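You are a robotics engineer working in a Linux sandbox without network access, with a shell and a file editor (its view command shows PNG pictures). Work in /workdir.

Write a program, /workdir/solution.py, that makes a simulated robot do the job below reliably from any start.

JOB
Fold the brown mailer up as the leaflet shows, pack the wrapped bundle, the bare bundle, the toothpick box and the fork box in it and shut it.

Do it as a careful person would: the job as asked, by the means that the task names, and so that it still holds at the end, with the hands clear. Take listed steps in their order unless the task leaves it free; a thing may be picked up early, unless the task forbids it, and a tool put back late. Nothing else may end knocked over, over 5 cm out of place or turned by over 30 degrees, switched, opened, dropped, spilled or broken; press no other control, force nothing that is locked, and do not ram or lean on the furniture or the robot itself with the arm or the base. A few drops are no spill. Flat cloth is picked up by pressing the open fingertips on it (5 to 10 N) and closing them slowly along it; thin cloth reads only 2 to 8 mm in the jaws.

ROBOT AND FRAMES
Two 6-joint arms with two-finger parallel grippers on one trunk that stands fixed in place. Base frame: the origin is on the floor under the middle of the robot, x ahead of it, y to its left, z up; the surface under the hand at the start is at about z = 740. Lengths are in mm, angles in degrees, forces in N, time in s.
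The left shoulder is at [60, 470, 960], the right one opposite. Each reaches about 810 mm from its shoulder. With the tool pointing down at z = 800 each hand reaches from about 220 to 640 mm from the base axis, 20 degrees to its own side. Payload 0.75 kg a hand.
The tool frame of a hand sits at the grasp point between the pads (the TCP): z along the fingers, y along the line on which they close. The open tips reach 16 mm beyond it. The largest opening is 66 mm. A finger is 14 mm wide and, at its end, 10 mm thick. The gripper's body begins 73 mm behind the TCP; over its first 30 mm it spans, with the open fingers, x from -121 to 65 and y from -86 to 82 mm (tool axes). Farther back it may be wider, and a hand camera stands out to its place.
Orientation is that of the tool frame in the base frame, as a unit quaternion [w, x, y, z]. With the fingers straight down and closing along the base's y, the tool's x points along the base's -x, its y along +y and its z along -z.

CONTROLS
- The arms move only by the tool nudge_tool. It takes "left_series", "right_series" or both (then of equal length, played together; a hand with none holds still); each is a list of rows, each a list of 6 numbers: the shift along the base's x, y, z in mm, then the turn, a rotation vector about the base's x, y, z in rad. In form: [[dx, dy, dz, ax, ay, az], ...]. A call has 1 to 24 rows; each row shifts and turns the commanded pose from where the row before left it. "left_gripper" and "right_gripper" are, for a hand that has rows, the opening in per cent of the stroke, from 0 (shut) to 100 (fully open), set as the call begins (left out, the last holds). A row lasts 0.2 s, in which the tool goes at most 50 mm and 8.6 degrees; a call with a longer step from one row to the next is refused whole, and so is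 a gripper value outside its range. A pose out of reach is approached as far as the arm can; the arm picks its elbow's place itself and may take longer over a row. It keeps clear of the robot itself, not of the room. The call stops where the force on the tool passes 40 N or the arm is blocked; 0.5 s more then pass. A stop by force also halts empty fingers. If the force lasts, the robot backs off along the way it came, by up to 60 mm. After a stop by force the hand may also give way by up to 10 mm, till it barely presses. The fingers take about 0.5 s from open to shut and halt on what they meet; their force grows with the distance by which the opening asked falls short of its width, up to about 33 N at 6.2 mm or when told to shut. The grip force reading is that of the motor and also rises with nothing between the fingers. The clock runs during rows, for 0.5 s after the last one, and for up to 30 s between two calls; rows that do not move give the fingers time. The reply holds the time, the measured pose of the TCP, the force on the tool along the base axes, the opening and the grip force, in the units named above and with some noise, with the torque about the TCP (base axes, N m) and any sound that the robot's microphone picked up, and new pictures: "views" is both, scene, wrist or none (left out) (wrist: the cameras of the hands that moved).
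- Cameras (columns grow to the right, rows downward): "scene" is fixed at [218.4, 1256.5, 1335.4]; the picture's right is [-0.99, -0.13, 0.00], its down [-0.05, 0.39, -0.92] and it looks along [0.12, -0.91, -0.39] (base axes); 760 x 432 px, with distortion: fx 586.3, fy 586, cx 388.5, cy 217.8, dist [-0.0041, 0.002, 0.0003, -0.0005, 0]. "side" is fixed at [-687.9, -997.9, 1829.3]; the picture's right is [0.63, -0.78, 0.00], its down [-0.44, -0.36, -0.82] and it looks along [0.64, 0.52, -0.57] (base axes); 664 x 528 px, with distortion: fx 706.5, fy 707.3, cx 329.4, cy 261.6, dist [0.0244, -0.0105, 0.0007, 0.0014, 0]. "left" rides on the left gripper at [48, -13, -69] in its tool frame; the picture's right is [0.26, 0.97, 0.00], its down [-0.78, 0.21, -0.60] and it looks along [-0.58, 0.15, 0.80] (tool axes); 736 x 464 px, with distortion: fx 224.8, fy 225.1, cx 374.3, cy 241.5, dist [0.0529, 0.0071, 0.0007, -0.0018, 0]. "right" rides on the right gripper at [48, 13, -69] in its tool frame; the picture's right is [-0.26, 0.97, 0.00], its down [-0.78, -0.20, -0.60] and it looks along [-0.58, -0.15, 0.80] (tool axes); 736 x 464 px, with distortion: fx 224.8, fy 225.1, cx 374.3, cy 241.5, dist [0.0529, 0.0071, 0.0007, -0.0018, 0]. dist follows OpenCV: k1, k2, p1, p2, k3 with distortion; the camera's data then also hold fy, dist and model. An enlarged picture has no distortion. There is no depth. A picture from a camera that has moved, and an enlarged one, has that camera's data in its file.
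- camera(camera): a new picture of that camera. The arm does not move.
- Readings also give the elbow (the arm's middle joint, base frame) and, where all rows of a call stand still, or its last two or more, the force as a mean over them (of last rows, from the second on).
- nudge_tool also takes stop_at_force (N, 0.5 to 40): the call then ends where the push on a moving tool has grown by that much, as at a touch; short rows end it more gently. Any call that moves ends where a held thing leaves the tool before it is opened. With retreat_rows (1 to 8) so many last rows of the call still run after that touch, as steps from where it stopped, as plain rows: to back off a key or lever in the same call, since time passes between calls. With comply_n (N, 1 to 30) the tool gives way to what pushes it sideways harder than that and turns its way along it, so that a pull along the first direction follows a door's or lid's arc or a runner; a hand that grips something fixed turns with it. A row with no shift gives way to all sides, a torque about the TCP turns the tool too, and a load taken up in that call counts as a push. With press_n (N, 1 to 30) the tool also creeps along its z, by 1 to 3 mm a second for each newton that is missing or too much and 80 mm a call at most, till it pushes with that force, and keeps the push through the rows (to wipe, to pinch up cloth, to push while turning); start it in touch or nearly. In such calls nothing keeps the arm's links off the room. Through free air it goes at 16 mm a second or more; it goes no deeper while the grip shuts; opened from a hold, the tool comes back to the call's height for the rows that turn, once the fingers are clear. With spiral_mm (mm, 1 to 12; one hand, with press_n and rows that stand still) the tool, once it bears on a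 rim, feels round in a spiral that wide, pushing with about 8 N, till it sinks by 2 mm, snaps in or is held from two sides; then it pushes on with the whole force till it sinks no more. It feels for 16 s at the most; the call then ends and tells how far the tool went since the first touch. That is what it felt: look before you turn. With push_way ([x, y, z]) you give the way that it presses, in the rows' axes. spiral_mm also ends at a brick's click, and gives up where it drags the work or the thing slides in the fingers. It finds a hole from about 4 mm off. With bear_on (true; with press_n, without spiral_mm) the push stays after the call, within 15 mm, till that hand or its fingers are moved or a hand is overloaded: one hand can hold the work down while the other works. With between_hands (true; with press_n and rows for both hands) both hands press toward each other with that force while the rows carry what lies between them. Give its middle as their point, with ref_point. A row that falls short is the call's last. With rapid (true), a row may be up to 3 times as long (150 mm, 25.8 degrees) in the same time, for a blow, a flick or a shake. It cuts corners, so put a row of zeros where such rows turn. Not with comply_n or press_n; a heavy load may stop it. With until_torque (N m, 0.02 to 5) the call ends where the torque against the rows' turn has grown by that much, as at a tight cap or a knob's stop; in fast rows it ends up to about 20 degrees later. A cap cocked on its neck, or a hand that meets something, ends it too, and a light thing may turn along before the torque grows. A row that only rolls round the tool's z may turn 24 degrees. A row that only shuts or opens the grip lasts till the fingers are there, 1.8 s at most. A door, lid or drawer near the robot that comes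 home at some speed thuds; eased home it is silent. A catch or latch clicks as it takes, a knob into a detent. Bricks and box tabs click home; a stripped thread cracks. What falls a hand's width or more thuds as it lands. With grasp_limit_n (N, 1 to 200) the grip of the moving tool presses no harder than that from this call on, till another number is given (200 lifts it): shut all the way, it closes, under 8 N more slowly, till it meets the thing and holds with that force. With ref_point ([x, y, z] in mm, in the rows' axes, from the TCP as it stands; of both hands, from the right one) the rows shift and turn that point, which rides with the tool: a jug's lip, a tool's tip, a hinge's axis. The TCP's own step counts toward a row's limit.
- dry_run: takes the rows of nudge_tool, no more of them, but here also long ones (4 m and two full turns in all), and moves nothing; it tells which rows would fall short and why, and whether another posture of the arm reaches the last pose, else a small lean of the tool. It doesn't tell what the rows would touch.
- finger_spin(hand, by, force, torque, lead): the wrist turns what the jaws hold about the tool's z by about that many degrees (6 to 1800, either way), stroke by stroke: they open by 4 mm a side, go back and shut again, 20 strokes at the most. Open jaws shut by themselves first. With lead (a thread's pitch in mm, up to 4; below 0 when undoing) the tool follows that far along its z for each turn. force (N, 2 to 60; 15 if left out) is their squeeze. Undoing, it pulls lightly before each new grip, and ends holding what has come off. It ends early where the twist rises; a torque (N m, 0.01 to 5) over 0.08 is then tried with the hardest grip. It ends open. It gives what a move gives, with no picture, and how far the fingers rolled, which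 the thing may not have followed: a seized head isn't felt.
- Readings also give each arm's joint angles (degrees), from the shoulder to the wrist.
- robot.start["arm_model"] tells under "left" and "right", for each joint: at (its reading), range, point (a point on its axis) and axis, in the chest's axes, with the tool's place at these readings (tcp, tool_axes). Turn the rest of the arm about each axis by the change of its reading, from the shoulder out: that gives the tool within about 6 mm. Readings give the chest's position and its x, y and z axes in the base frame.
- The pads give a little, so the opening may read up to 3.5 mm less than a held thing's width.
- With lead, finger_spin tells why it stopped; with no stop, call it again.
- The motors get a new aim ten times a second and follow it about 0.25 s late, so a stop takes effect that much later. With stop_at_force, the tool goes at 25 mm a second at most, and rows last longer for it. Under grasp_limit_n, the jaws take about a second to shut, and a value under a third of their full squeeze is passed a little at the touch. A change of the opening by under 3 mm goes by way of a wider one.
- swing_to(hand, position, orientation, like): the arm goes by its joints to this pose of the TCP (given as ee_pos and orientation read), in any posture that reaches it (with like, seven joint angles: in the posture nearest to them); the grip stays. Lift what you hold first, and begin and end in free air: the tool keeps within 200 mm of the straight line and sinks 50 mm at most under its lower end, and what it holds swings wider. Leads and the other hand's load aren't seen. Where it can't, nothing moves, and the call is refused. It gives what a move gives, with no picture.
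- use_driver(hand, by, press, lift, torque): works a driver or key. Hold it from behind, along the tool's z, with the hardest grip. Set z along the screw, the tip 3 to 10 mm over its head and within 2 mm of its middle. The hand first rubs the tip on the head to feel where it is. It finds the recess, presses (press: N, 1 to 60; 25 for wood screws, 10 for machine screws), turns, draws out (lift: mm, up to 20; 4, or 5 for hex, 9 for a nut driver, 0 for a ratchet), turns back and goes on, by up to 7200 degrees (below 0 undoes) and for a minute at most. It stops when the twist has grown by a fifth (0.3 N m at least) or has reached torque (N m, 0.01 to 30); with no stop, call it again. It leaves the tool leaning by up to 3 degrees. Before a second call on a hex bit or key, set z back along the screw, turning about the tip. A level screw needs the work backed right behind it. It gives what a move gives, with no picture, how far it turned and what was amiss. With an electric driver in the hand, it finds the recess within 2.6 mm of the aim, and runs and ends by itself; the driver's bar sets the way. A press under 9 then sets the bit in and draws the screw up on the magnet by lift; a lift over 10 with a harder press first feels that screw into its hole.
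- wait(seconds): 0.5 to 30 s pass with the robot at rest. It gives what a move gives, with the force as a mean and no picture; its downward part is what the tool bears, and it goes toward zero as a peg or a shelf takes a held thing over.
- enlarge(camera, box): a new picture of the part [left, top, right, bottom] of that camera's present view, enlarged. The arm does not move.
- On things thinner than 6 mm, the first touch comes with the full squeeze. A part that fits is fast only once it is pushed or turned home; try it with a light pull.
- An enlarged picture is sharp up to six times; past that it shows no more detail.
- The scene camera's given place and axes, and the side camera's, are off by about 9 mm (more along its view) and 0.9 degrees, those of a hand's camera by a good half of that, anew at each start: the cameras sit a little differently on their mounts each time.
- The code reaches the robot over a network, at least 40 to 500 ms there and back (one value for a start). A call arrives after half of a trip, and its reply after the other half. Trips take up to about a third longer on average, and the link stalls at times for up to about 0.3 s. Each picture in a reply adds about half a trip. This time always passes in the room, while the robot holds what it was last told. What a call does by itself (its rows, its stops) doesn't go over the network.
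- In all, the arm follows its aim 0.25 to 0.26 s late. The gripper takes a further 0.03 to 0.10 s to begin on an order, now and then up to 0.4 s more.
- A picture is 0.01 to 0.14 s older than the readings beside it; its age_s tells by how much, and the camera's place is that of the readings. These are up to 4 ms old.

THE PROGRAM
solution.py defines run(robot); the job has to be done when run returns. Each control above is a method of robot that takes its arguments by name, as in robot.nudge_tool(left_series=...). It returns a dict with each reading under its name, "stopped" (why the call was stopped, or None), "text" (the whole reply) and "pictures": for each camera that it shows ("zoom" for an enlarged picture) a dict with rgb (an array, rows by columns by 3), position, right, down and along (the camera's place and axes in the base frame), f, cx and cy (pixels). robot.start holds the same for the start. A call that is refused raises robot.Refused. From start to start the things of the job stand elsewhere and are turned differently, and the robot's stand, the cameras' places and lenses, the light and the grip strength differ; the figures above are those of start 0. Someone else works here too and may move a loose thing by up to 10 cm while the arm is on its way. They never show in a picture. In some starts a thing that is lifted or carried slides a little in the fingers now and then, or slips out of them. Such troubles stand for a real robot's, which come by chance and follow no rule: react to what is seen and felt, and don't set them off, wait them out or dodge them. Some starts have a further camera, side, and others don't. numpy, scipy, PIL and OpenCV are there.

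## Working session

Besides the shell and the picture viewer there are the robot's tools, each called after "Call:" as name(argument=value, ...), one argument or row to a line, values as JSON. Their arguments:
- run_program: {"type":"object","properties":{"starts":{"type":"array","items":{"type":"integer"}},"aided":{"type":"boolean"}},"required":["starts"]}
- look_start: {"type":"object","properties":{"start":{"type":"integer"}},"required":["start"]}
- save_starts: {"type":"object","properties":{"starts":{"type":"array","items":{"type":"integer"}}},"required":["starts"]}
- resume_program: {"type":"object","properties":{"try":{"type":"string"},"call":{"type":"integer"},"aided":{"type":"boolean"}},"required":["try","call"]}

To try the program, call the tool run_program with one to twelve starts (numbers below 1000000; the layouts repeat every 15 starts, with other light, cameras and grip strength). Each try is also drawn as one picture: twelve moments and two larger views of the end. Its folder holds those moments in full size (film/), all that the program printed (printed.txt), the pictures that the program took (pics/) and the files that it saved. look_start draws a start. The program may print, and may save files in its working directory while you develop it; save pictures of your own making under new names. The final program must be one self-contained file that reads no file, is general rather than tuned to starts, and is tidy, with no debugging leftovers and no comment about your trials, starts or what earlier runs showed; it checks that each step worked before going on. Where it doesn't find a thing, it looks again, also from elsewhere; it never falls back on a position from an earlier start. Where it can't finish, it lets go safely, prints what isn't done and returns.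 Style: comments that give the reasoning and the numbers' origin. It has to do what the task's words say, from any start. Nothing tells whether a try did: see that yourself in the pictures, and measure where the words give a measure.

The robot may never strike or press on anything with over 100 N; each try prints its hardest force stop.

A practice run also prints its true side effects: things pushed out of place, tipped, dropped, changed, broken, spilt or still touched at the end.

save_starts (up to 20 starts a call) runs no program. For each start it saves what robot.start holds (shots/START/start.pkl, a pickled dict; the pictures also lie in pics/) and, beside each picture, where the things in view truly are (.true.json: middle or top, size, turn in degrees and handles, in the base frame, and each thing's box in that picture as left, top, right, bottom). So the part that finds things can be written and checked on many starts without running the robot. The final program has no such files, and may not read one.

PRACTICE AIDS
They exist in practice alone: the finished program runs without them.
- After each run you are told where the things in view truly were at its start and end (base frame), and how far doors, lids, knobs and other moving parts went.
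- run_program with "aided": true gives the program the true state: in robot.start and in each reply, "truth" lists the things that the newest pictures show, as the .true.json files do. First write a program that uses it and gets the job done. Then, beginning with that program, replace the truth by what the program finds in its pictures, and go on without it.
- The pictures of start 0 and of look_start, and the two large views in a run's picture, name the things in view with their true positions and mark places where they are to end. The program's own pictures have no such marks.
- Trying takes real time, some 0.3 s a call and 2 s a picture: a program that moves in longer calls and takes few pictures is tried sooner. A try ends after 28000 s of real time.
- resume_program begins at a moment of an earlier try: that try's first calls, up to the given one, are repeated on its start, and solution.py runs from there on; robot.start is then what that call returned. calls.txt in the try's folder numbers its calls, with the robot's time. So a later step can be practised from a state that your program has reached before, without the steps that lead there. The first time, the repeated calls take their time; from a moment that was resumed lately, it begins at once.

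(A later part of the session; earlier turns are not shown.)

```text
truly, at the end (base frame, mm): brown mailer middle [355.0, 38.0, 741.0], turned -86.0 degrees; wrapped bundle middle [395.0, 38.0, 753.0], turned -176.0 degrees; brown mailer inside top [359.0, 38.0, 743.0], turned -86.0 degrees; bare bundle middle [352.0, 34.0, 753.0], turned 3.0 degrees; toothpick box middle [371.0, 98.0, 773.0], turned -87.0 degrees; fork box middle [372.0, -6.0, 773.0], turned 94.0 degrees; brown mailer left wall top middle [346.0, 172.0, 799.0], turned to 89.9 degrees (shut 90.0, open 0.0); brown mailer right wall top middle [364.0, -96.0, 799.0], turned to 87.8 degrees (shut 90.0, open 0.0); brown mailer left front ear middle [312.0, 170.0, 771.0], turned to 89.4 degrees (shut 90.0, open 0.0); brown mailer right front ear middle [330.0, -98.0, 771.0], turned to 89.4 degrees (shut 90.0, open 0.0); brown mailer left lid wing middle [347.0, 163.0, 775.0], turned to 91.6 degrees (shut 90.0, open 0.0); brown mailer left outer wall middle [345.0, 175.0, 770.0], turned to 89.5 degrees (shut 90.0, open 0.0); brown mailer left inner wall middle [346.0, 168.0, 771.0], turned to 89.4 degrees (shut 90.0, open 0.0); brown mailer right lid wing middle [364.0, -88.0, 775.0], turned to 89.7 degrees (shut 90.0, open 0.0); brown mailer right outer wall middle [364.0, -99.0, 770.0], turned to 89.5 degrees (shut 90.0, open 0.0); brown mailer right inner wall middle [364.0, -92.0, 771.0], turned to 91.5 degrees (shut 90.0, open 0.0)
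truly, parts that move: brown mailer right outer wall turns from 90 (shut) to 0 (open) degrees: 0 at the start, 0 to 90.4 on the way, 89.5 at the end; brown mailer right wall top turns from 90 (shut) to 0 (open) degrees: 0 at the start, 0 to 89.4 on the way, 87.8 at the end; brown mailer right back ear turns from 90 (shut) to 0 (open) degrees: 0 at the start, -0.8 to 138 on the way, 89.5 at the end; brown mailer right inner wall turns from 90 (shut) to 0 (open) degrees: 0 at the start, 0 to 110.1 on the way, 91.5 at the end; brown mailer right front ear turns from 90 (shut) to 0 (open) degrees: -0 at the start, -0 to 134.7 on the way, 89.4 at the end; brown mailer right lid wing turns from 90 (shut) to 0 (open) degrees: 0 at the start, 0 to 150.3 on the way, 89.7 at the end; brown mailer left front ear turns from 90 (shut) to 0 (open) degrees: -0 at the start, -0 to 133.5 on the way, 89.4 at the end; brown mailer left outer wall turns from 90 (shut) to 0 (open) degrees: 0 at the start, 0 to 89.7 on the way, 89.5 at the end
Done: find the mailer
Done: fold up the front and back wall
Done: fold in the left ears
Done: fold in the right ears
Done: lock the right side wall
Done: lock the left side wall
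Done: press the side walls level
Done: pack the wrapped bundle
Done: pack the bare bundle
Done: pack the toothpick box
Done: pack the fork box
Done: shut the lid

start 358: the program ran to its end; ended at 1500 s after 484 calls; force stops 0; side effects: none; picture: runs/091_start358/film.png
truly, at the start (base frame, mm): brown mailer middle [372.0, -4.0, 741.0], turned -95.0 degrees; wrapped bundle middle [518.0, 333.0, 750.0], turned -109.0 degrees; brown mailer inside top [376.0, -4.0, 743.0], turned -95.0 degrees; bare bundle middle [397.0, -315.0, 750.0], turned -86.0 degrees; toothpick box middle [442.0, 469.0, 750.0], turned 22.0 degrees; fork box middle [456.0, -373.0, 750.0], turned 1.0 degrees; brown mailer left wall top middle [389.0, 193.0, 741.0], turned to 0.0 degrees (shut 90.0, open 0.0); brown mailer left inner wall middle [391.0, 224.0, 741.0], turned to 0.0 degrees (shut 90.0, open 0.0); brown mailer left outer wall middle [386.0, 161.0, 741.0], turned to 0.0 degrees (shut 90.0, open 0.0); brown mailer left front ear middle [303.0, 161.0, 741.0], turned to -0.0 degrees (shut 90.0, open 0.0); brown mailer left back ear middle [468.0, 147.0, 741.0], turned to 0.0 degrees (shut 90.0, open 0.0); brown mailer left lid wing middle [551.0, 128.0, 741.0], turned to 0.0 degrees (shut 90.0, open 0.0); brown mailer front wall middle [288.0, 3.0, 741.0], turned to -0.0 degrees (shut 90.0, open 0.0); brown mailer right front ear middle [276.0, -155.0, 741.0], turned to -0.0 degrees (shut 90.0, open 0.0); brown mailer right outer wall middle [358.0, -169.0, 741.0], turned to 0.0 degrees (shut 90.0, open 0.0); brown mailer right wall top middle [355.0, -201.0, 741.0], turned to 0.0 degrees (shut 90.0, open 0.0)
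truly, at the end (base frame, mm): brown mailer middle [354.0, 35.0, 741.0], turned -85.0 degrees; wrapped bundle middle [394.0, 36.0, 753.0], turned -175.0 degrees; brown mailer inside top [358.0, 35.0, 743.0], turned -85.0 degrees; bare bundle middle [352.0, 30.0, 753.0], turned 4.0 degrees; toothpick box middle [365.0, 96.0, 773.0], turned -84.0 degrees; fork box middle [373.0, -7.0, 773.0], turned 94.0 degrees; brown mailer left wall top middle [342.0, 169.0, 799.0], turned to 88.7 degrees (shut 90.0, open 0.0); brown mailer right wall top middle [367.0, -99.0, 799.0], turned to 88.5 degrees (shut 90.0, open 0.0); brown mailer left front ear middle [308.0, 166.0, 771.0], turned to 89.4 degrees (shut 90.0, open 0.0); brown mailer right front ear middle [333.0, -102.0, 771.0], turned to 89.4 degrees (shut 90.0, open 0.0); brown mailer left lid wing middle [343.0, 160.0, 775.0], turned to 90.8 degrees (shut 90.0, open 0.0); brown mailer left outer wall middle [342.0, 172.0, 770.0], turned to 89.5 degrees (shut 90.0, open 0.0); brown mailer left inner wall middle [342.0, 165.0, 771.0], turned to 90.6 degrees (shut 90.0, open 0.0); brown mailer right lid wing middle [366.0, -90.0, 775.0], turned to 89.9 degrees (shut 90.0, open 0.0); brown mailer right outer wall middle [367.0, -102.0, 770.0], turned to 89.5 degrees (shut 90.0, open 0.0); brown mailer right inner wall middle [366.0, -95.0, 771.0], turned to 90.8 degrees (shut 90.0, open 0.0)
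truly, parts that move: brown mailer left wall top turns from 90 (shut) to 0 (open) degrees: 0 at the start, 0 to 93.4 on the way, 88.7 at the end; brown mailer left inner wall turns from 90 (shut) to 0 (open) degrees: 0 at the start, 0 to 107.2 on the way, 90.6 at the end; brown mailer left outer wall turns from 90 (shut) to 0 (open) degrees: 0 at the start, 0 to 90.4 on the way, 89.5 at the end; brown mailer left front ear turns from 90 (shut) to 0 (open) degrees: -0 at the start, -0 to 133 on the way, 89.4 at the end; brown mailer left back ear turns from 90 (shut) to 0 (open) degrees: 0 at the start, -0.9 to 137.6 on the way, 89.4 at the end; brown mailer left lid wing turns from 90 (shut) to 0 (open) degrees: 0 at the start, 0 to 152.1 on the way, 90.8 at the end; brown mailer front wall turns from 90 (shut) to 0 (open) degrees: -0 at the start, -0 to 130.5 on the way, 84.2 at the end; brown mailer right front ear turns from 90 (shut) to 0 (open) degrees: -0 at the start, -0 to 136.2 on the way, 89.4 at the end
Done: find the mailer
Done: fold up the front and back wall
Done: fold in the left ears
Done: fold in the right ears
Done: lock the right side wall
Done: lock the left side wall
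Done: press the side walls level
Done: pack the wrapped bundle
Done: pack the bare bundle
Done: pack the toothpick box
Done: pack the fork box
Done: shut the lid

start 359: the program ran to its end; ended at 1403 s after 482 calls; force stops 0; side effects: none; picture: runs/091_start359/film.png
truly, at the start (base frame, mm): brown mailer middle [355.0, 4.0, 741.0], turned -96.0 degrees; wrapped bundle middle [426.0, 353.0, 750.0], turned -83.0 degrees; brown mailer inside top [359.0, 3.0, 743.0], turned -96.0 degrees; bare bundle middle [498.0, -296.0, 750.0], turned -77.0 degrees; toothpick box middle [376.0, 447.0, 750.0], turned 6.0 degrees; fork box middle [335.0, -407.0, 750.0], turned 6.0 degrees; brown mailer right outer wall middle [337.0, -161.0, 741.0], turned to 0.0 degrees (shut 90.0, open 0.0); brown mailer right wall top middle [334.0, -193.0, 741.0], turned to 0.0 degrees (shut 90.0, open 0.0); brown mailer right front ear middle [256.0, -145.0, 741.0], turned to -0.0 degrees (shut 90.0, open 0.0); brown mailer right inner wall middle [330.0, -224.0, 741.0], turned to 0.0 degrees (shut 90.0, open 0.0); brown mailer right back ear middle [420.0, -162.0, 741.0], turned to 0.0 degrees (shut 90.0, open 0.0); brown mailer left inner wall middle [379.0, 232.0, 741.0], turned to 0.0 degrees (shut 90.0, open 0.0); brown mailer left wall top middle [376.0, 201.0, 741.0], turned to 0.0 degrees (shut 90.0, open 0.0); brown mailer left outer wall middle [373.0, 169.0, 741.0], turned to 0.0 degrees (shut 90.0, open 0.0); brown mailer front wall middle [271.0, 13.0, 741.0], turned to -0.0 degrees (shut 90.0, open 0.0); brown mailer left back ear middle [454.0, 152.0, 741.0], turned to 0.0 degrees (shut 90.0, open 0.0)
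truly, at the end (base frame, mm): brown mailer middle [353.0, 39.0, 741.0], turned -88.0 degrees; wrapped bundle middle [393.0, 39.0, 753.0], turned -178.0 degrees; brown mailer inside top [357.0, 39.0, 743.0], turned -88.0 degrees; bare bundle middle [352.0, 33.0, 753.0], turned 1.0 degrees; toothpick box middle [365.0, 101.0, 773.0], turned -88.0 degrees; fork box middle [370.0, -6.0, 773.0], turned 93.0 degrees; brown mailer left wall top middle [347.0, 173.0, 799.0], turned to 90.0 degrees (shut 90.0, open 0.0); brown mailer right wall top middle [358.0, -95.0, 799.0], turned to 87.9 degrees (shut 90.0, open 0.0); brown mailer left front ear middle [313.0, 171.0, 771.0], turned to 89.4 degrees (shut 90.0, open 0.0); brown mailer right front ear middle [324.0, -97.0, 771.0], turned to 89.4 degrees (shut 90.0, open 0.0); brown mailer left lid wing middle [347.0, 165.0, 775.0], turned to 88.9 degrees (shut 90.0, open 0.0); brown mailer left outer wall middle [347.0, 176.0, 770.0], turned to 89.5 degrees (shut 90.0, open 0.0); brown mailer left inner wall middle [347.0, 169.0, 771.0], turned to 89.3 degrees (shut 90.0, open 0.0); brown mailer right lid wing middle [359.0, -87.0, 775.0], turned to 88.9 degrees (shut 90.0, open 0.0); brown mailer right outer wall middle [359.0, -99.0, 770.0], turned to 89.5 degrees (shut 90.0, open 0.0); brown mailer right inner wall middle [358.0, -91.0, 771.0], turned to 91.4 degrees (shut 90.0, open 0.0)
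truly, parts that move: brown mailer right outer wall turns from 90 (shut) to 0 (open) degrees: 0 at the start, 0 to 90.9 on the way, 89.5 at the end; brown mailer right wall top turns from 90 (shut) to 0 (open) degrees: 0 at the start, 0 to 89.5 on the way, 87.9 at the end; brown mailer right front ear turns from 90 (shut) to 0 (open) degrees: -0 at the start, -0.2 to 136.2 on the way, 89.4 at the end; brown mailer right inner wall turns from 90 (shut) to 0 (open) degrees: 0 at the start, 0 to 112 on the way, 91.4 at the end; brown mailer right back ear turns from 90 (shut) to 0 (open) degrees: 0 at the start, 0 to 141.5 on the way, 89.5 at the end; brown mailer left inner wall turns from 90 (shut) to 0 (open) degrees: 0 at the start, 0 to 106.6 on the way, 89.3 at the end; brown mailer left wall top turns from 90 (shut) to 0 (open) degrees: 0 at the start, 0 to 93.3 on the way, 90 at the end; brown mailer left outer wall turns from 90 (shut) to 0 (open) degrees: 0 at the start, 0 to 89.7 on the way, 89.5 at the end
Done: find the mailer
Done: fold up the front and back wall
Done: fold in the left ears
Done: fold in the right ears
Done: lock the right side wall
Done: lock the left side wall
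Done: press the side walls level
Done: pack the wrapped bundle
Done: pack the bare bundle
Done: pack the toothpick box
Done: pack the fork box
Done: shut the lid

start 360: the program ran to its end; ended at 1462 s after 480 calls; force stops 0; side effects: none; picture: runs/091_start360/film.png
truly, at the start (base frame, mm): brown mailer middle [378.0, 29.0, 741.0], turned -99.0 degrees; wrapped bundle middle [467.0, 352.0, 750.0], turned -87.0 degrees; brown mailer inside top [382.0, 28.0, 743.0], turned -99.0 degrees; bare bundle middle [467.0, -279.0, 750.0], turned -101.0 degrees; toothpick box middle [389.0, 453.0, 750.0], turned 21.0 degrees; fork box middle [321.0, -402.0, 750.0], turned -8.0 degrees; brown mailer right back ear middle [434.0, -141.0, 741.0], turned to 0.0 degrees (shut 90.0, open 0.0); brown mailer right outer wall middle [352.0, -135.0, 741.0], turned to 0.0 degrees (shut 90.0, open 0.0); brown mailer right wall top middle [347.0, -167.0, 741.0], turned to 0.0 degrees (shut 90.0, open 0.0); brown mailer right inner wall middle [342.0, -198.0, 741.0], turned to 0.0 degrees (shut 90.0, open 0.0); brown mailer right front ear middle [271.0, -115.0, 741.0], turned to -0.0 degrees (shut 90.0, open 0.0); brown mailer right lid wing middle [520.0, -143.0, 741.0], turned to 0.0 degrees (shut 90.0, open 0.0); brown mailer back wall middle [461.0, 15.0, 741.0], turned to -0.0 degrees (shut 90.0, open 0.0); brown mailer lid middle [542.0, 2.0, 741.0], turned to -0.0 degrees (shut 90.0, open 0.0); brown mailer front wall middle [295.0, 42.0, 741.0], turned to -0.0 degrees (shut 90.0, open 0.0); brown mailer left front ear middle [321.0, 198.0, 741.0], turned to -0.0 degrees (shut 90.0, open 0.0)
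truly, at the end (base frame, mm): brown mailer middle [353.0, 37.0, 741.0], turned -84.0 degrees; wrapped bundle middle [389.0, 40.0, 753.0], turned -175.0 degrees; brown mailer inside top [357.0, 37.0, 743.0], turned -84.0 degrees; bare bundle middle [353.0, 35.0, 753.0], turned 5.0 degrees; toothpick box middle [361.0, 97.0, 773.0], turned -86.0 degrees; fork box middle [372.0, -5.0, 773.0], turned 96.0 degrees; brown mailer left wall top middle [339.0, 170.0, 799.0], turned to 89.9 degrees (shut 90.0, open 0.0); brown mailer right wall top middle [366.0, -97.0, 799.0], turned to 86.8 degrees (shut 90.0, open 0.0); brown mailer right front ear middle [332.0, -100.0, 771.0], turned to 89.4 degrees (shut 90.0, open 0.0); brown mailer left front ear middle [305.0, 167.0, 771.0], turned to 89.4 degrees (shut 90.0, open 0.0); brown mailer left lid wing middle [340.0, 163.0, 775.0], turned to 88.9 degrees (shut 90.0, open 0.0); brown mailer right lid wing middle [366.0, -89.0, 775.0], turned to 88.9 degrees (shut 90.0, open 0.0); brown mailer left outer wall middle [339.0, 174.0, 770.0], turned to 89.5 degrees (shut 90.0, open 0.0); brown mailer left inner wall middle [339.0, 166.0, 771.0], turned to 89.4 degrees (shut 90.0, open 0.0); brown mailer right outer wall middle [367.0, -100.0, 770.0], turned to 89.5 degrees (shut 90.0, open 0.0); brown mailer right inner wall middle [366.0, -93.0, 771.0], turned to 92.5 degrees (shut 90.0, open 0.0)
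truly, parts that move: brown mailer right back ear turns from 90 (shut) to 0 (open) degrees: 0 at the start, -0.3 to 138.1 on the way, 89.5 at the end; brown mailer right outer wall turns from 90 (shut) to 0 (open) degrees: 0 at the start, 0 to 90.4 on the way, 89.5 at the end; brown mailer right wall top turns from 90 (shut) to 0 (open) degrees: 0 at the start, 0 to 88.6 on the way, 86.8 at the end; brown mailer right inner wall turns from 90 (shut) to 0 (open) degrees: 0 at the start, 0 to 110 on the way, 92.5 at the end; brown mailer right front ear turns from 90 (shut) to 0 (open) degrees: -0 at the start, -0 to 133.5 on the way, 89.4 at the end; brown mailer right lid wing turns from 90 (shut) to 0 (open) degrees: 0 at the start, 0 to 153.7 on the way, 88.9 at the end; brown mailer back wall turns from 90 (shut) to 0 (open) degrees: -0 at the start, -0 to 91.4 on the way, 91.3 at the end; brown mailer lid turns from 90 (shut) to 0 (open) degrees: -0 at the start, -4.4 to 91.2 on the way, 91.2 at the end
Done: find the mailer
Done: fold up the front and back wall
Done: fold in the left ears
Done: fold in the right ears
Done: lock the right side wall
Done: lock the left side wall
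Done: press the side walls level
Done: pack the wrapped bundle
Done: pack the bare bundle
Done: pack the toothpick box
Done: pack the fork box
Done: shut the lid

start 361: the program ran to its end; ended at 1416 s after 484 calls; force stops 0; side effects: none; picture: runs/091_start361/film.png
truly, at the start (base frame, mm): brown mailer middle [376.0, 35.0, 741.0], turned -90.0 degrees; wrapped bundle middle [386.0, 353.0, 750.0], turned -100.0 degrees; brown mailer inside top [380.0, 35.0, 743.0], turned -90.0 degrees; bare bundle middle [456.0, -250.0, 750.0], turned -67.0 degrees; toothpick box middle [459.0, 463.0, 750.0], turned -8.0 degrees; fork box middle [357.0, -410.0, 750.0], turned -32.0 degrees; brown mailer left outer wall middle [376.0, 201.0, 741.0], turned to 0.0 degrees (shut 90.0, open 0.0); brown mailer left wall top middle [377.0, 233.0, 741.0], turned to 0.0 degrees (shut 90.0, open 0.0); brown mailer left inner wall middle [377.0, 264.0, 741.0], turned to 0.0 degrees (shut 90.0, open 0.0); brown mailer left front ear middle [294.0, 194.0, 741.0], turned to -0.0 degrees (shut 90.0, open 0.0); brown mailer left back ear middle [459.0, 193.0, 741.0], turned to 0.0 degrees (shut 90.0, open 0.0); brown mailer left lid wing middle [544.0, 181.0, 741.0], turned to 0.0 degrees (shut 90.0, open 0.0); brown mailer front wall middle [292.0, 35.0, 741.0], turned to -0.0 degrees (shut 90.0, open 0.0); brown mailer back wall middle [460.0, 34.0, 741.0], turned to -0.0 degrees (shut 90.0, open 0.0); brown mailer lid middle [542.0, 34.0, 741.0], turned to -0.0 degrees (shut 90.0, open 0.0); brown mailer right front ear middle [292.0, -123.0, 741.0], turned to -0.0 degrees (shut 90.0, open 0.0)
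truly, at the end (base frame, mm): brown mailer middle [361.0, 40.0, 741.0], turned -86.0 degrees; wrapped bundle middle [401.0, 43.0, 753.0], turned -176.0 degrees; brown mailer inside top [365.0, 40.0, 743.0], turned -86.0 degrees; bare bundle middle [360.0, 37.0, 753.0], turned 4.0 degrees; toothpick box middle [370.0, 100.0, 773.0], turned -86.0 degrees; fork box middle [380.0, -3.0, 773.0], turned 95.0 degrees; brown mailer left wall top middle [352.0, 174.0, 799.0], turned to 87.8 degrees (shut 90.0, open 0.0); brown mailer right wall top middle [371.0, -94.0, 799.0], turned to 87.7 degrees (shut 90.0, open 0.0); brown mailer left front ear middle [318.0, 171.0, 771.0], turned to 89.4 degrees (shut 90.0, open 0.0); brown mailer right front ear middle [337.0, -97.0, 771.0], turned to 89.4 degrees (shut 90.0, open 0.0); brown mailer left lid wing middle [353.0, 166.0, 775.0], turned to 88.9 degrees (shut 90.0, open 0.0); brown mailer left outer wall middle [351.0, 177.0, 770.0], turned to 89.5 degrees (shut 90.0, open 0.0); brown mailer right lid wing middle [370.0, -86.0, 775.0], turned to 88.9 degrees (shut 90.0, open 0.0); brown mailer left inner wall middle [352.0, 170.0, 771.0], turned to 91.4 degrees (shut 90.0, open 0.0); brown mailer right outer wall middle [371.0, -97.0, 770.0], turned to 89.5 degrees (shut 90.0, open 0.0); brown mailer right inner wall middle [370.0, -90.0, 771.0], turned to 91.6 degrees (shut 90.0, open 0.0)
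truly, parts that move: brown mailer left outer wall turns from 90 (shut) to 0 (open) degrees: 0 at the start, 0 to 89.8 on the way, 89.5 at the end; brown mailer left wall top turns from 90 (shut) to 0 (open) degrees: 0 at the start, 0 to 91.9 on the way, 87.8 at the end; brown mailer left inner wall turns from 90 (shut) to 0 (open) degrees: 0 at the start, 0 to 108.7 on the way, 91.4 at the end; brown mailer left front ear turns from 90 (shut) to 0 (open) degrees: -0 at the start, -0 to 133 on the way, 89.4 at the end; brown mailer left back ear turns from 90 (shut) to 0 (open) degrees: 0 at the start, -0.4 to 133 on the way, 89.4 at the end; brown mailer left lid wing turns from 90 (shut) to 0 (open) degrees: 0 at the start, 0 to 149.4 on the way, 88.9 at the end; brown mailer front wall turns from 90 (shut) to 0 (open) degrees: -0 at the start, -0 to 131 on the way, 83.9 at the end; brown mailer back wall turns from 90 (shut) to 0 (open) degrees: -0 at the start, -0 to 91.4 on the way, 91.3 at the end
Done: find the mailer
Done: fold up the front and back wall
Done: fold in the left ears
Done: fold in the right ears
Done: lock the right side wall
Done: lock the left side wall
Done: press the side walls level
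Done: pack the wrapped bundle
Done: pack the bare bundle
Done: pack the toothpick box
Done: pack the fork box
Done: shut the lid

start 362: the program ran to its end; ended at 1438 s after 484 calls; force stops 0; side effects: none; picture: runs/091_start362/film.png
truly, at the start (base frame, mm): brown mailer middle [400.0, 6.0, 741.0], turned -95.0 degrees; wrapped bundle middle [418.0, 308.0, 750.0], turned -85.0 degrees; brown mailer inside top [404.0, 6.0, 743.0], turned -95.0 degrees; bare bundle middle [540.0, -281.0, 750.0], turned -112.0 degrees; toothpick box middle [492.0, 436.0, 750.0], turned -27.0 degrees; fork box middle [337.0, -374.0, 750.0], turned -33.0 degrees; brown mailer right front ear middle [304.0, -144.0, 741.0], turned to -0.0 degrees (shut 90.0, open 0.0); brown mailer right outer wall middle [386.0, -159.0, 741.0], turned to 0.0 degrees (shut 90.0, open 0.0); brown mailer right wall top middle [383.0, -191.0, 741.0], turned to 0.0 degrees (shut 90.0, open 0.0); brown mailer right inner wall middle [381.0, -222.0, 741.0], turned to 0.0 degrees (shut 90.0, open 0.0); brown mailer front wall middle [316.0, 13.0, 741.0], turned to -0.0 degrees (shut 90.0, open 0.0); brown mailer left front ear middle [330.0, 171.0, 741.0], turned to -0.0 degrees (shut 90.0, open 0.0); brown mailer right back ear middle [469.0, -158.0, 741.0], turned to 0.0 degrees (shut 90.0, open 0.0); brown mailer left outer wall middle [413.0, 172.0, 741.0], turned to 0.0 degrees (shut 90.0, open 0.0); brown mailer left wall top middle [416.0, 204.0, 741.0], turned to 0.0 degrees (shut 90.0, open 0.0); brown mailer left inner wall middle [418.0, 235.0, 741.0], turned to 0.0 degrees (shut 90.0, open 0.0)
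truly, at the end (base frame, mm): brown mailer middle [353.0, 40.0, 741.0], turned -88.0 degrees; wrapped bundle middle [393.0, 38.0, 753.0], turned -178.0 degrees; brown mailer inside top [357.0, 40.0, 743.0], turned -88.0 degrees; bare bundle middle [350.0, 34.0, 753.0], turned 2.0 degrees; toothpick box middle [366.0, 98.0, 773.0], turned -89.0 degrees; fork box middle [368.0, -2.0, 773.0], turned 92.0 degrees; brown mailer left wall top middle [348.0, 174.0, 799.0], turned to 90.4 degrees (shut 90.0, open 0.0); brown mailer right wall top middle [358.0, -94.0, 799.0], turned to 88.6 degrees (shut 90.0, open 0.0); brown mailer left front ear middle [314.0, 173.0, 771.0], turned to 89.4 degrees (shut 90.0, open 0.0); brown mailer right front ear middle [324.0, -95.0, 771.0], turned to 89.4 degrees (shut 90.0, open 0.0); brown mailer left lid wing middle [348.0, 165.0, 775.0], turned to 91.6 degrees (shut 90.0, open 0.0); brown mailer right lid wing middle [358.0, -86.0, 775.0], turned to 88.9 degrees (shut 90.0, open 0.0); brown mailer left outer wall middle [347.0, 177.0, 770.0], turned to 89.5 degrees (shut 90.0, open 0.0); brown mailer left inner wall middle [348.0, 170.0, 770.0], turned to 88.9 degrees (shut 90.0, open 0.0); brown mailer right outer wall middle [358.0, -98.0, 770.0], turned to 89.5 degrees (shut 90.0, open 0.0); brown mailer right inner wall middle [358.0, -90.0, 771.0], turned to 90.7 degrees (shut 90.0, open 0.0)
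truly, parts that move: brown mailer right front ear turns from 90 (shut) to 0 (open) degrees: -0 at the start, -0 to 132.2 on the way, 89.4 at the end; brown mailer right outer wall turns from 90 (shut) to 0 (open) degrees: 0 at the start, 0 to 91.1 on the way, 89.5 at the end; brown mailer right wall top turns from 90 (shut) to 0 (open) degrees: 0 at the start, -0.1 to 91.3 on the way, 88.6 at the end; brown mailer right inner wall turns from 90 (shut) to 0 (open) degrees: 0 at the start, -0.1 to 110.7 on the way, 90.7 at the end; brown mailer front wall turns from 90 (shut) to 0 (open) degrees: -0 at the start, -0 to 130.8 on the way, 84.2 at the end; brown mailer left front ear turns from 90 (shut) to 0 (open) degrees: -0 at the start, -0 to 130.7 on the way, 89.4 at the end; brown mailer right back ear turns from 90 (shut) to 0 (open) degrees: 0 at the start, -0.6 to 139.8 on the way, 89.5 at the end; brown mailer left outer wall turns from 90 (shut) to 0 (open) degrees: 0 at the start, 0 to 90 on the way, 89.5 at the end
Done: find the mailer
Done: fold up the front and back wall
Done: fold in the left ears
Done: fold in the right ears
Done: lock the right side wall
Done: lock the left side wall
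Done: press the side walls level
Done: pack the wrapped bundle
Done: pack the bare bundle
Done: pack the toothpick box
Done: pack the fork box
Done: shut the lid

start 363: the program ran to its end; ended at 1391 s after 466 calls; force stops 0; side effects: none; picture: runs/091_start363/film.png
truly, at the start (base frame, mm): brown mailer middle [370.0, 8.0, 741.0], turned -104.0 degrees; wrapped bundle middle [516.0, 340.0, 750.0], turned -77.0 degrees; brown mailer inside top [374.0, 7.0, 743.0], turned -104.0 degrees; bare bundle middle [422.0, -272.0, 750.0], turned -75.0 degrees; toothpick box middle [324.0, 351.0, 750.0], turned -23.0 degrees; fork box middle [344.0, -398.0, 750.0], turned -14.0 degrees; brown mailer left inner wall middle [424.0, 231.0, 741.0], turned to 0.0 degrees (shut 90.0, open 0.0); brown mailer left wall top middle [417.0, 200.0, 741.0], turned to 0.0 degrees (shut 90.0, open 0.0); brown mailer left outer wall middle [409.0, 169.0, 741.0], turned to 0.0 degrees (shut 90.0, open 0.0); brown mailer left back ear middle [488.0, 142.0, 741.0], turned to 0.0 degrees (shut 90.0, open 0.0); brown mailer left front ear middle [327.0, 182.0, 741.0], turned to -0.0 degrees (shut 90.0, open 0.0); brown mailer right outer wall middle [331.0, -153.0, 741.0], turned to 0.0 degrees (shut 90.0, open 0.0); brown mailer right wall top middle [323.0, -184.0, 741.0], turned to 0.0 degrees (shut 90.0, open 0.0); brown mailer left lid wing middle [567.0, 111.0, 741.0], turned to 0.0 degrees (shut 90.0, open 0.0); brown mailer right front ear middle [252.0, -126.0, 741.0], turned to -0.0 degrees (shut 90.0, open 0.0); brown mailer right back ear middle [413.0, -165.0, 741.0], turned to 0.0 degrees (shut 90.0, open 0.0)
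truly, at the end (base frame, mm): brown mailer middle [352.0, 44.0, 741.0], turned -86.0 degrees; wrapped bundle middle [391.0, 48.0, 753.0], turned -176.0 degrees; brown mailer inside top [356.0, 44.0, 743.0], turned -86.0 degrees; bare bundle middle [351.0, 42.0, 753.0], turned 3.0 degrees; toothpick box middle [362.0, 104.0, 773.0], turned -87.0 degrees; fork box middle [374.0, 4.0, 773.0], turned 94.0 degrees; brown mailer left wall top middle [342.0, 178.0, 799.0], turned to 90.3 degrees (shut 90.0, open 0.0); brown mailer right wall top middle [362.0, -90.0, 799.0], turned to 88.4 degrees (shut 90.0, open 0.0); brown mailer left front ear middle [308.0, 175.0, 771.0], turned to 89.4 degrees (shut 90.0, open 0.0); brown mailer right front ear middle [328.0, -92.0, 771.0], turned to 89.4 degrees (shut 90.0, open 0.0); brown mailer left lid wing middle [343.0, 170.0, 775.0], turned to 89.8 degrees (shut 90.0, open 0.0); brown mailer right lid wing middle [361.0, -82.0, 775.0], turned to 89.7 degrees (shut 90.0, open 0.0); brown mailer left outer wall middle [342.0, 181.0, 770.0], turned to 89.5 degrees (shut 90.0, open 0.0); brown mailer left inner wall middle [343.0, 174.0, 770.0], turned to 89.0 degrees (shut 90.0, open 0.0); brown mailer right outer wall middle [362.0, -93.0, 770.0], turned to 89.5 degrees (shut 90.0, open 0.0); brown mailer right inner wall middle [361.0, -86.0, 771.0], turned to 90.9 degrees (shut 90.0, open 0.0)
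truly, parts that move: brown mailer left inner wall turns from 90 (shut) to 0 (open) degrees: 0 at the start, 0 to 108.3 on the way, 89 at the end; brown mailer left wall top turns from 90 (shut) to 0 (open) degrees: 0 at the start, -0.1 to 92.3 on the way, 90.3 at the end; brown mailer left outer wall turns from 90 (shut) to 0 (open) degrees: 0 at the start, 0 to 89.7 on the way, 89.5 at the end; brown mailer left back ear turns from 90 (shut) to 0 (open) degrees: 0 at the start, 0 to 138.7 on the way, 89.5 at the end; brown mailer left front ear turns from 90 (shut) to 0 (open) degrees: -0 at the start, -0 to 130.1 on the way, 89.4 at the end; brown mailer right outer wall turns from 90 (shut) to 0 (open) degrees: 0 at the start, 0 to 90.6 on the way, 89.5 at the end; brown mailer right wall top turns from 90 (shut) to 0 (open) degrees: 0 at the start, -0.1 to 90.2 on the way, 88.4 at the end; brown mailer left lid wing turns from 90 (shut) to 0 (open) degrees: 0 at the start, 0 to 150.2 on the way, 89.8 at the end
Done: find the mailer
Done: fold up the front and back wall
Done: fold in the left ears
Done: fold in the right ears
Done: lock the right side wall
Done: lock the left side wall
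Done: press the side walls level
Done: pack the wrapped bundle
Done: pack the bare bundle
Done: pack the toothpick box
Done: pack the fork box
Done: shut the lid

start 364: the program ran to its end; ended at 1468 s after 504 calls; force stops 0; side effects: none; picture: runs/091_start364/film.png
truly, at the start (base frame, mm): brown mailer middle [379.0, 57.0, 741.0], turned -99.0 degrees; wrapped bundle middle [453.0, 364.0, 750.0], turned -85.0 degrees; brown mailer inside top [383.0, 56.0, 743.0], turned -99.0 degrees; bare bundle middle [526.0, -305.0, 750.0], turned -96.0 degrees; toothpick box middle [355.0, 470.0, 750.0], turned -35.0 degrees; fork box middle [414.0, -402.0, 750.0], turned -6.0 degrees; brown mailer right wall top middle [347.0, -138.0, 741.0], turned to 0.0 degrees (shut 90.0, open 0.0); brown mailer right inner wall middle [342.0, -169.0, 741.0], turned to 0.0 degrees (shut 90.0, open 0.0); brown mailer right outer wall middle [352.0, -107.0, 741.0], turned to 0.0 degrees (shut 90.0, open 0.0); brown mailer right back ear middle [435.0, -113.0, 741.0], turned to 0.0 degrees (shut 90.0, open 0.0); brown mailer left outer wall middle [406.0, 221.0, 741.0], turned to 0.0 degrees (shut 90.0, open 0.0); brown mailer left front ear middle [323.0, 226.0, 741.0], turned to -0.0 degrees (shut 90.0, open 0.0); brown mailer right front ear middle [272.0, -86.0, 741.0], turned to -0.0 degrees (shut 90.0, open 0.0); brown mailer right lid wing middle [520.0, -115.0, 741.0], turned to 0.0 degrees (shut 90.0, open 0.0); brown mailer left wall top middle [411.0, 252.0, 741.0], turned to 0.0 degrees (shut 90.0, open 0.0); brown mailer left inner wall middle [416.0, 283.0, 741.0], turned to 0.0 degrees (shut 90.0, open 0.0)
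truly, at the end (base frame, mm): brown mailer middle [355.0, 38.0, 741.0], turned -85.0 degrees; wrapped bundle middle [394.0, 41.0, 753.0], turned -175.0 degrees; brown mailer inside top [359.0, 38.0, 743.0], turned -85.0 degrees; bare bundle middle [351.0, 30.0, 753.0], turned 4.0 degrees; toothpick box middle [365.0, 98.0, 773.0], turned -82.0 degrees; fork box middle [374.0, -9.0, 773.0], turned 99.0 degrees; brown mailer left wall top middle [343.0, 171.0, 799.0], turned to 89.2 degrees (shut 90.0, open 0.0); brown mailer right wall top middle [366.0, -96.0, 799.0], turned to 89.3 degrees (shut 90.0, open 0.0); brown mailer left front ear middle [309.0, 168.0, 771.0], turned to 89.4 degrees (shut 90.0, open 0.0); brown mailer right front ear middle [332.0, -99.0, 771.0], turned to 89.4 degrees (shut 90.0, open 0.0); brown mailer left lid wing middle [344.0, 163.0, 775.0], turned to 89.0 degrees (shut 90.0, open 0.0); brown mailer left outer wall middle [343.0, 175.0, 770.0], turned to 89.5 degrees (shut 90.0, open 0.0); brown mailer left inner wall middle [344.0, 167.0, 771.0], turned to 90.1 degrees (shut 90.0, open 0.0); brown mailer right lid wing middle [365.0, -88.0, 775.0], turned to 89.6 degrees (shut 90.0, open 0.0); brown mailer right outer wall middle [366.0, -100.0, 770.0], turned to 89.5 degrees (shut 90.0, open 0.0); brown mailer right inner wall middle [365.0, -92.0, 771.0], turned to 90.0 degrees (shut 90.0, open 0.0)
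truly, parts that move: brown mailer right wall top turns from 90 (shut) to 0 (open) degrees: 0 at the start, 0 to 91.4 on the way, 89.3 at the end; brown mailer right inner wall turns from 90 (shut) to 0 (open) degrees: 0 at the start, 0 to 111.4 on the way, 90 at the end; brown mailer right outer wall turns from 90 (shut) to 0 (open) degrees: 0 at the start, 0 to 90.4 on the way, 89.5 at the end; brown mailer right back ear turns from 90 (shut) to 0 (open) degrees: 0 at the start, -0.1 to 138.5 on the way, 89.5 at the end; brown mailer left outer wall turns from 90 (shut) to 0 (open) degrees: 0 at the start, 0 to 90.4 on the way, 89.5 at the end; brown mailer left front ear turns from 90 (shut) to 0 (open) degrees: -0 at the start, -0 to 135.8 on the way, 89.4 at the end; brown mailer right front ear turns from 90 (shut) to 0 (open) degrees: -0 at the start, -0 to 133.4 on the way, 89.4 at the end; brown mailer right lid wing turns from 90 (shut) to 0 (open) degrees: 0 at the start, 0 to 150.3 on the way, 89.6 at the end
Done: find the mailer
Done: fold up the front and back wall
Done: fold in the left ears
Done: fold in the right ears
Done: lock the right side wall
Done: lock the left side wall
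Done: press the side walls level
Done: pack the wrapped bundle
Done: pack the bare bundle
Done: pack the toothpick box
Done: pack the fork box
Done: shut the lid

start 365: the program ran to its end; ended at 1508 s after 489 calls; force stops 0; side effects: none; picture: runs/091_start365/film.png
truly, at the start (base frame, mm): brown mailer middle [380.0, 41.0, 741.0], turned -90.0 degrees; wrapped bundle middle [555.0, 271.0, 750.0], turned -117.0 degrees; brown mailer inside top [384.0, 41.0, 743.0], turned -90.0 degrees; bare bundle middle [467.0, -269.0, 750.0], turned -78.0 degrees; toothpick box middle [413.0, 426.0, 750.0], turned 31.0 degrees; fork box middle [370.0, -360.0, 750.0], turned -12.0 degrees; brown mailer left outer wall middle [379.0, 207.0, 741.0], turned to 0.0 degrees (shut 90.0, open 0.0); brown mailer left wall top middle [379.0, 239.0, 741.0], turned to 0.0 degrees (shut 90.0, open 0.0); brown mailer left inner wall middle [378.0, 270.0, 741.0], turned to 0.0 degrees (shut 90.0, open 0.0); brown mailer left front ear middle [296.0, 198.0, 741.0], turned to -0.0 degrees (shut 90.0, open 0.0); brown mailer left back ear middle [462.0, 200.0, 741.0], turned to 0.0 degrees (shut 90.0, open 0.0); brown mailer right inner wall middle [382.0, -188.0, 741.0], turned to 0.0 degrees (shut 90.0, open 0.0); brown mailer right wall top middle [382.0, -157.0, 741.0], turned to 0.0 degrees (shut 90.0, open 0.0); brown mailer right outer wall middle [382.0, -125.0, 741.0], turned to 0.0 degrees (shut 90.0, open 0.0); brown mailer right front ear middle [299.0, -118.0, 741.0], turned to -0.0 degrees (shut 90.0, open 0.0); brown mailer right back ear middle [464.0, -117.0, 741.0], turned to 0.0 degrees (shut 90.0, open 0.0)
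truly, at the end (base frame, mm): brown mailer middle [352.0, 33.0, 741.0], turned -84.0 degrees; wrapped bundle middle [386.0, 36.0, 753.0], turned -175.0 degrees; brown mailer inside top [356.0, 33.0, 743.0], turned -84.0 degrees; bare bundle middle [352.0, 27.0, 753.0], turned 4.0 degrees; toothpick box middle [363.0, 93.0, 773.0], turned -84.0 degrees; fork box middle [372.0, -9.0, 773.0], turned 96.0 degrees; brown mailer left wall top middle [337.0, 166.0, 799.0], turned to 89.8 degrees (shut 90.0, open 0.0); brown mailer right wall top middle [366.0, -101.0, 799.0], turned to 87.6 degrees (shut 90.0, open 0.0); brown mailer left front ear middle [303.0, 162.0, 771.0], turned to 89.4 degrees (shut 90.0, open 0.0); brown mailer right front ear middle [333.0, -104.0, 771.0], turned to 89.4 degrees (shut 90.0, open 0.0); brown mailer left lid wing middle [338.0, 158.0, 775.0], turned to 88.9 degrees (shut 90.0, open 0.0); brown mailer right lid wing middle [366.0, -93.0, 775.0], turned to 88.9 degrees (shut 90.0, open 0.0); brown mailer left outer wall middle [337.0, 169.0, 770.0], turned to 89.5 degrees (shut 90.0, open 0.0); brown mailer left inner wall middle [337.0, 162.0, 771.0], turned to 89.5 degrees (shut 90.0, open 0.0); brown mailer right outer wall middle [367.0, -104.0, 770.0], turned to 89.5 degrees (shut 90.0, open 0.0); brown mailer right inner wall middle [366.0, -97.0, 771.0], turned to 91.6 degrees (shut 90.0, open 0.0)
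truly, parts that move: brown mailer left outer wall turns from 90 (shut) to 0 (open) degrees: 0 at the start, 0 to 89.8 on the way, 89.5 at the end; brown mailer left wall top turns from 90 (shut) to 0 (open) degrees: 0 at the start, 0 to 91.8 on the way, 89.8 at the end; brown mailer left inner wall turns from 90 (shut) to 0 (open) degrees: 0 at the start, 0 to 109.2 on the way, 89.5 at the end; brown mailer left front ear turns from 90 (shut) to 0 (open) degrees: -0 at the start, -0 to 128 on the way, 89.4 at the end; brown mailer left back ear turns from 90 (shut) to 0 (open) degrees: 0 at the start, 0 to 133.9 on the way, 89.5 at the end; brown mailer right inner wall turns from 90 (shut) to 0 (open) degrees: 0 at the start, -0.1 to 111.2 on the way, 91.6 at the end; brown mailer right wall top turns from 90 (shut) to 0 (open) degrees: 0 at the start, -0.1 to 89 on the way, 87.6 at the end; brown mailer right outer wall turns from 90 (shut) to 0 (open) degrees: 0 at the start, 0 to 90.6 on the way, 89.5 at the end
Done: find the mailer
Done: fold up the front and back wall
Done: fold in the left ears
Done: fold in the right ears
Done: lock the right side wall
Done: lock the left side wall
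Done: press the side walls level
Done: pack the wrapped bundle
Done: pack the bare bundle
Done: pack the toothpick box
Done: pack the fork box
Done: shut the lid

start 366: the program ran to its end; ended at 1402 s after 485 calls; force stops 0; side effects: none; picture: runs/091_start366/film.png
truly, at the start (base frame, mm): brown mailer middle [370.0, -15.0, 741.0], turned -79.0 degrees; wrapped bundle middle [433.0, 307.0, 750.0], turned -77.0 degrees; brown mailer inside top [374.0, -14.0, 743.0], turned -79.0 degrees; bare bundle middle [471.0, -327.0, 750.0], turned -90.0 degrees; toothpick box middle [322.0, 421.0, 750.0], turned 29.0 degrees; fork box middle [468.0, -399.0, 750.0], turned -18.0 degrees; brown mailer left back ear middle [420.0, 156.0, 741.0], turned to 0.0 degrees (shut 90.0, open 0.0); brown mailer left outer wall middle [337.0, 148.0, 741.0], turned to 0.0 degrees (shut 90.0, open 0.0); brown mailer left wall top middle [331.0, 179.0, 741.0], turned to 0.0 degrees (shut 90.0, open 0.0); brown mailer left inner wall middle [325.0, 209.0, 741.0], turned to 0.0 degrees (shut 90.0, open 0.0); brown mailer left lid wing middle [505.0, 162.0, 741.0], turned to 0.0 degrees (shut 90.0, open 0.0); brown mailer left front ear middle [258.0, 124.0, 741.0], turned to -0.0 degrees (shut 90.0, open 0.0); brown mailer right front ear middle [321.0, -187.0, 741.0], turned to -0.0 degrees (shut 90.0, open 0.0); brown mailer back wall middle [453.0, 2.0, 741.0], turned to -0.0 degrees (shut 90.0, open 0.0); brown mailer right outer wall middle [403.0, -178.0, 741.0], turned to 0.0 degrees (shut 90.0, open 0.0); brown mailer right wall top middle [409.0, -209.0, 741.0], turned to 0.0 degrees (shut 90.0, open 0.0)
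truly, at the end (base frame, mm): brown mailer middle [355.0, 44.0, 741.0], turned -85.0 degrees; wrapped bundle middle [394.0, 44.0, 753.0], turned -175.0 degrees; brown mailer inside top [359.0, 44.0, 743.0], turned -85.0 degrees; bare bundle middle [354.0, 42.0, 753.0], turned 3.0 degrees; toothpick box middle [369.0, 103.0, 773.0], turned -86.0 degrees; fork box middle [373.0, 1.0, 773.0], turned 94.0 degrees; brown mailer left wall top middle [343.0, 178.0, 799.0], turned to 89.2 degrees (shut 90.0, open 0.0); brown mailer right wall top middle [366.0, -90.0, 799.0], turned to 88.7 degrees (shut 90.0, open 0.0); brown mailer left front ear middle [309.0, 175.0, 771.0], turned to 89.4 degrees (shut 90.0, open 0.0); brown mailer right front ear middle [332.0, -93.0, 771.0], turned to 89.4 degrees (shut 90.0, open 0.0); brown mailer left lid wing middle [344.0, 170.0, 775.0], turned to 89.2 degrees (shut 90.0, open 0.0); brown mailer left outer wall middle [343.0, 181.0, 770.0], turned to 89.5 degrees (shut 90.0, open 0.0); brown mailer left inner wall middle [344.0, 174.0, 771.0], turned to 90.1 degrees (shut 90.0, open 0.0); brown mailer right lid wing middle [366.0, -82.0, 775.0], turned to 88.9 degrees (shut 90.0, open 0.0); brown mailer right outer wall middle [366.0, -93.0, 770.0], turned to 89.5 degrees (shut 90.0, open 0.0); brown mailer right inner wall middle [365.0, -86.0, 771.0], turned to 90.5 degrees (shut 90.0, open 0.0)
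truly, parts that move: brown mailer left back ear turns from 90 (shut) to 0 (open) degrees: 0 at the start, -0.4 to 136.2 on the way, 89.4 at the end; brown mailer left outer wall turns from 90 (shut) to 0 (open) degrees: 0 at the start, 0 to 90.4 on the way, 89.5 at the end; brown mailer left wall top turns from 90 (shut) to 0 (open) degrees: 0 at the start, 0 to 92.4 on the way, 89.2 at the end; brown mailer left inner wall turns from 90 (shut) to 0 (open) degrees: 0 at the start, 0 to 108.6 on the way, 90.1 at the end; brown mailer left lid wing turns from 90 (shut) to 0 (open) degrees: 0 at the start, 0 to 149.5 on the way, 89.2 at the end; brown mailer left front ear turns from 90 (shut) to 0 (open) degrees: -0 at the start, -0 to 127.8 on the way, 89.4 at the end; brown mailer right front ear turns from 90 (shut) to 0 (open) degrees: -0 at the start, -0 to 133.9 on the way, 89.4 at the end; brown mailer back wall turns from 90 (shut) to 0 (open) degrees: -0 at the start, -0 to 91.4 on the way, 91.3 at the end
Done: find the mailer
Done: fold up the front and back wall
Done: fold in the left ears
Done: fold in the right ears
Done: lock the right side wall
Done: lock the left side wall
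Done: press the side walls level
Done: pack the wrapped bundle
Done: pack the bare bundle
Done: pack the toothpick box
Done: pack the fork box
Done: shut the lid
```

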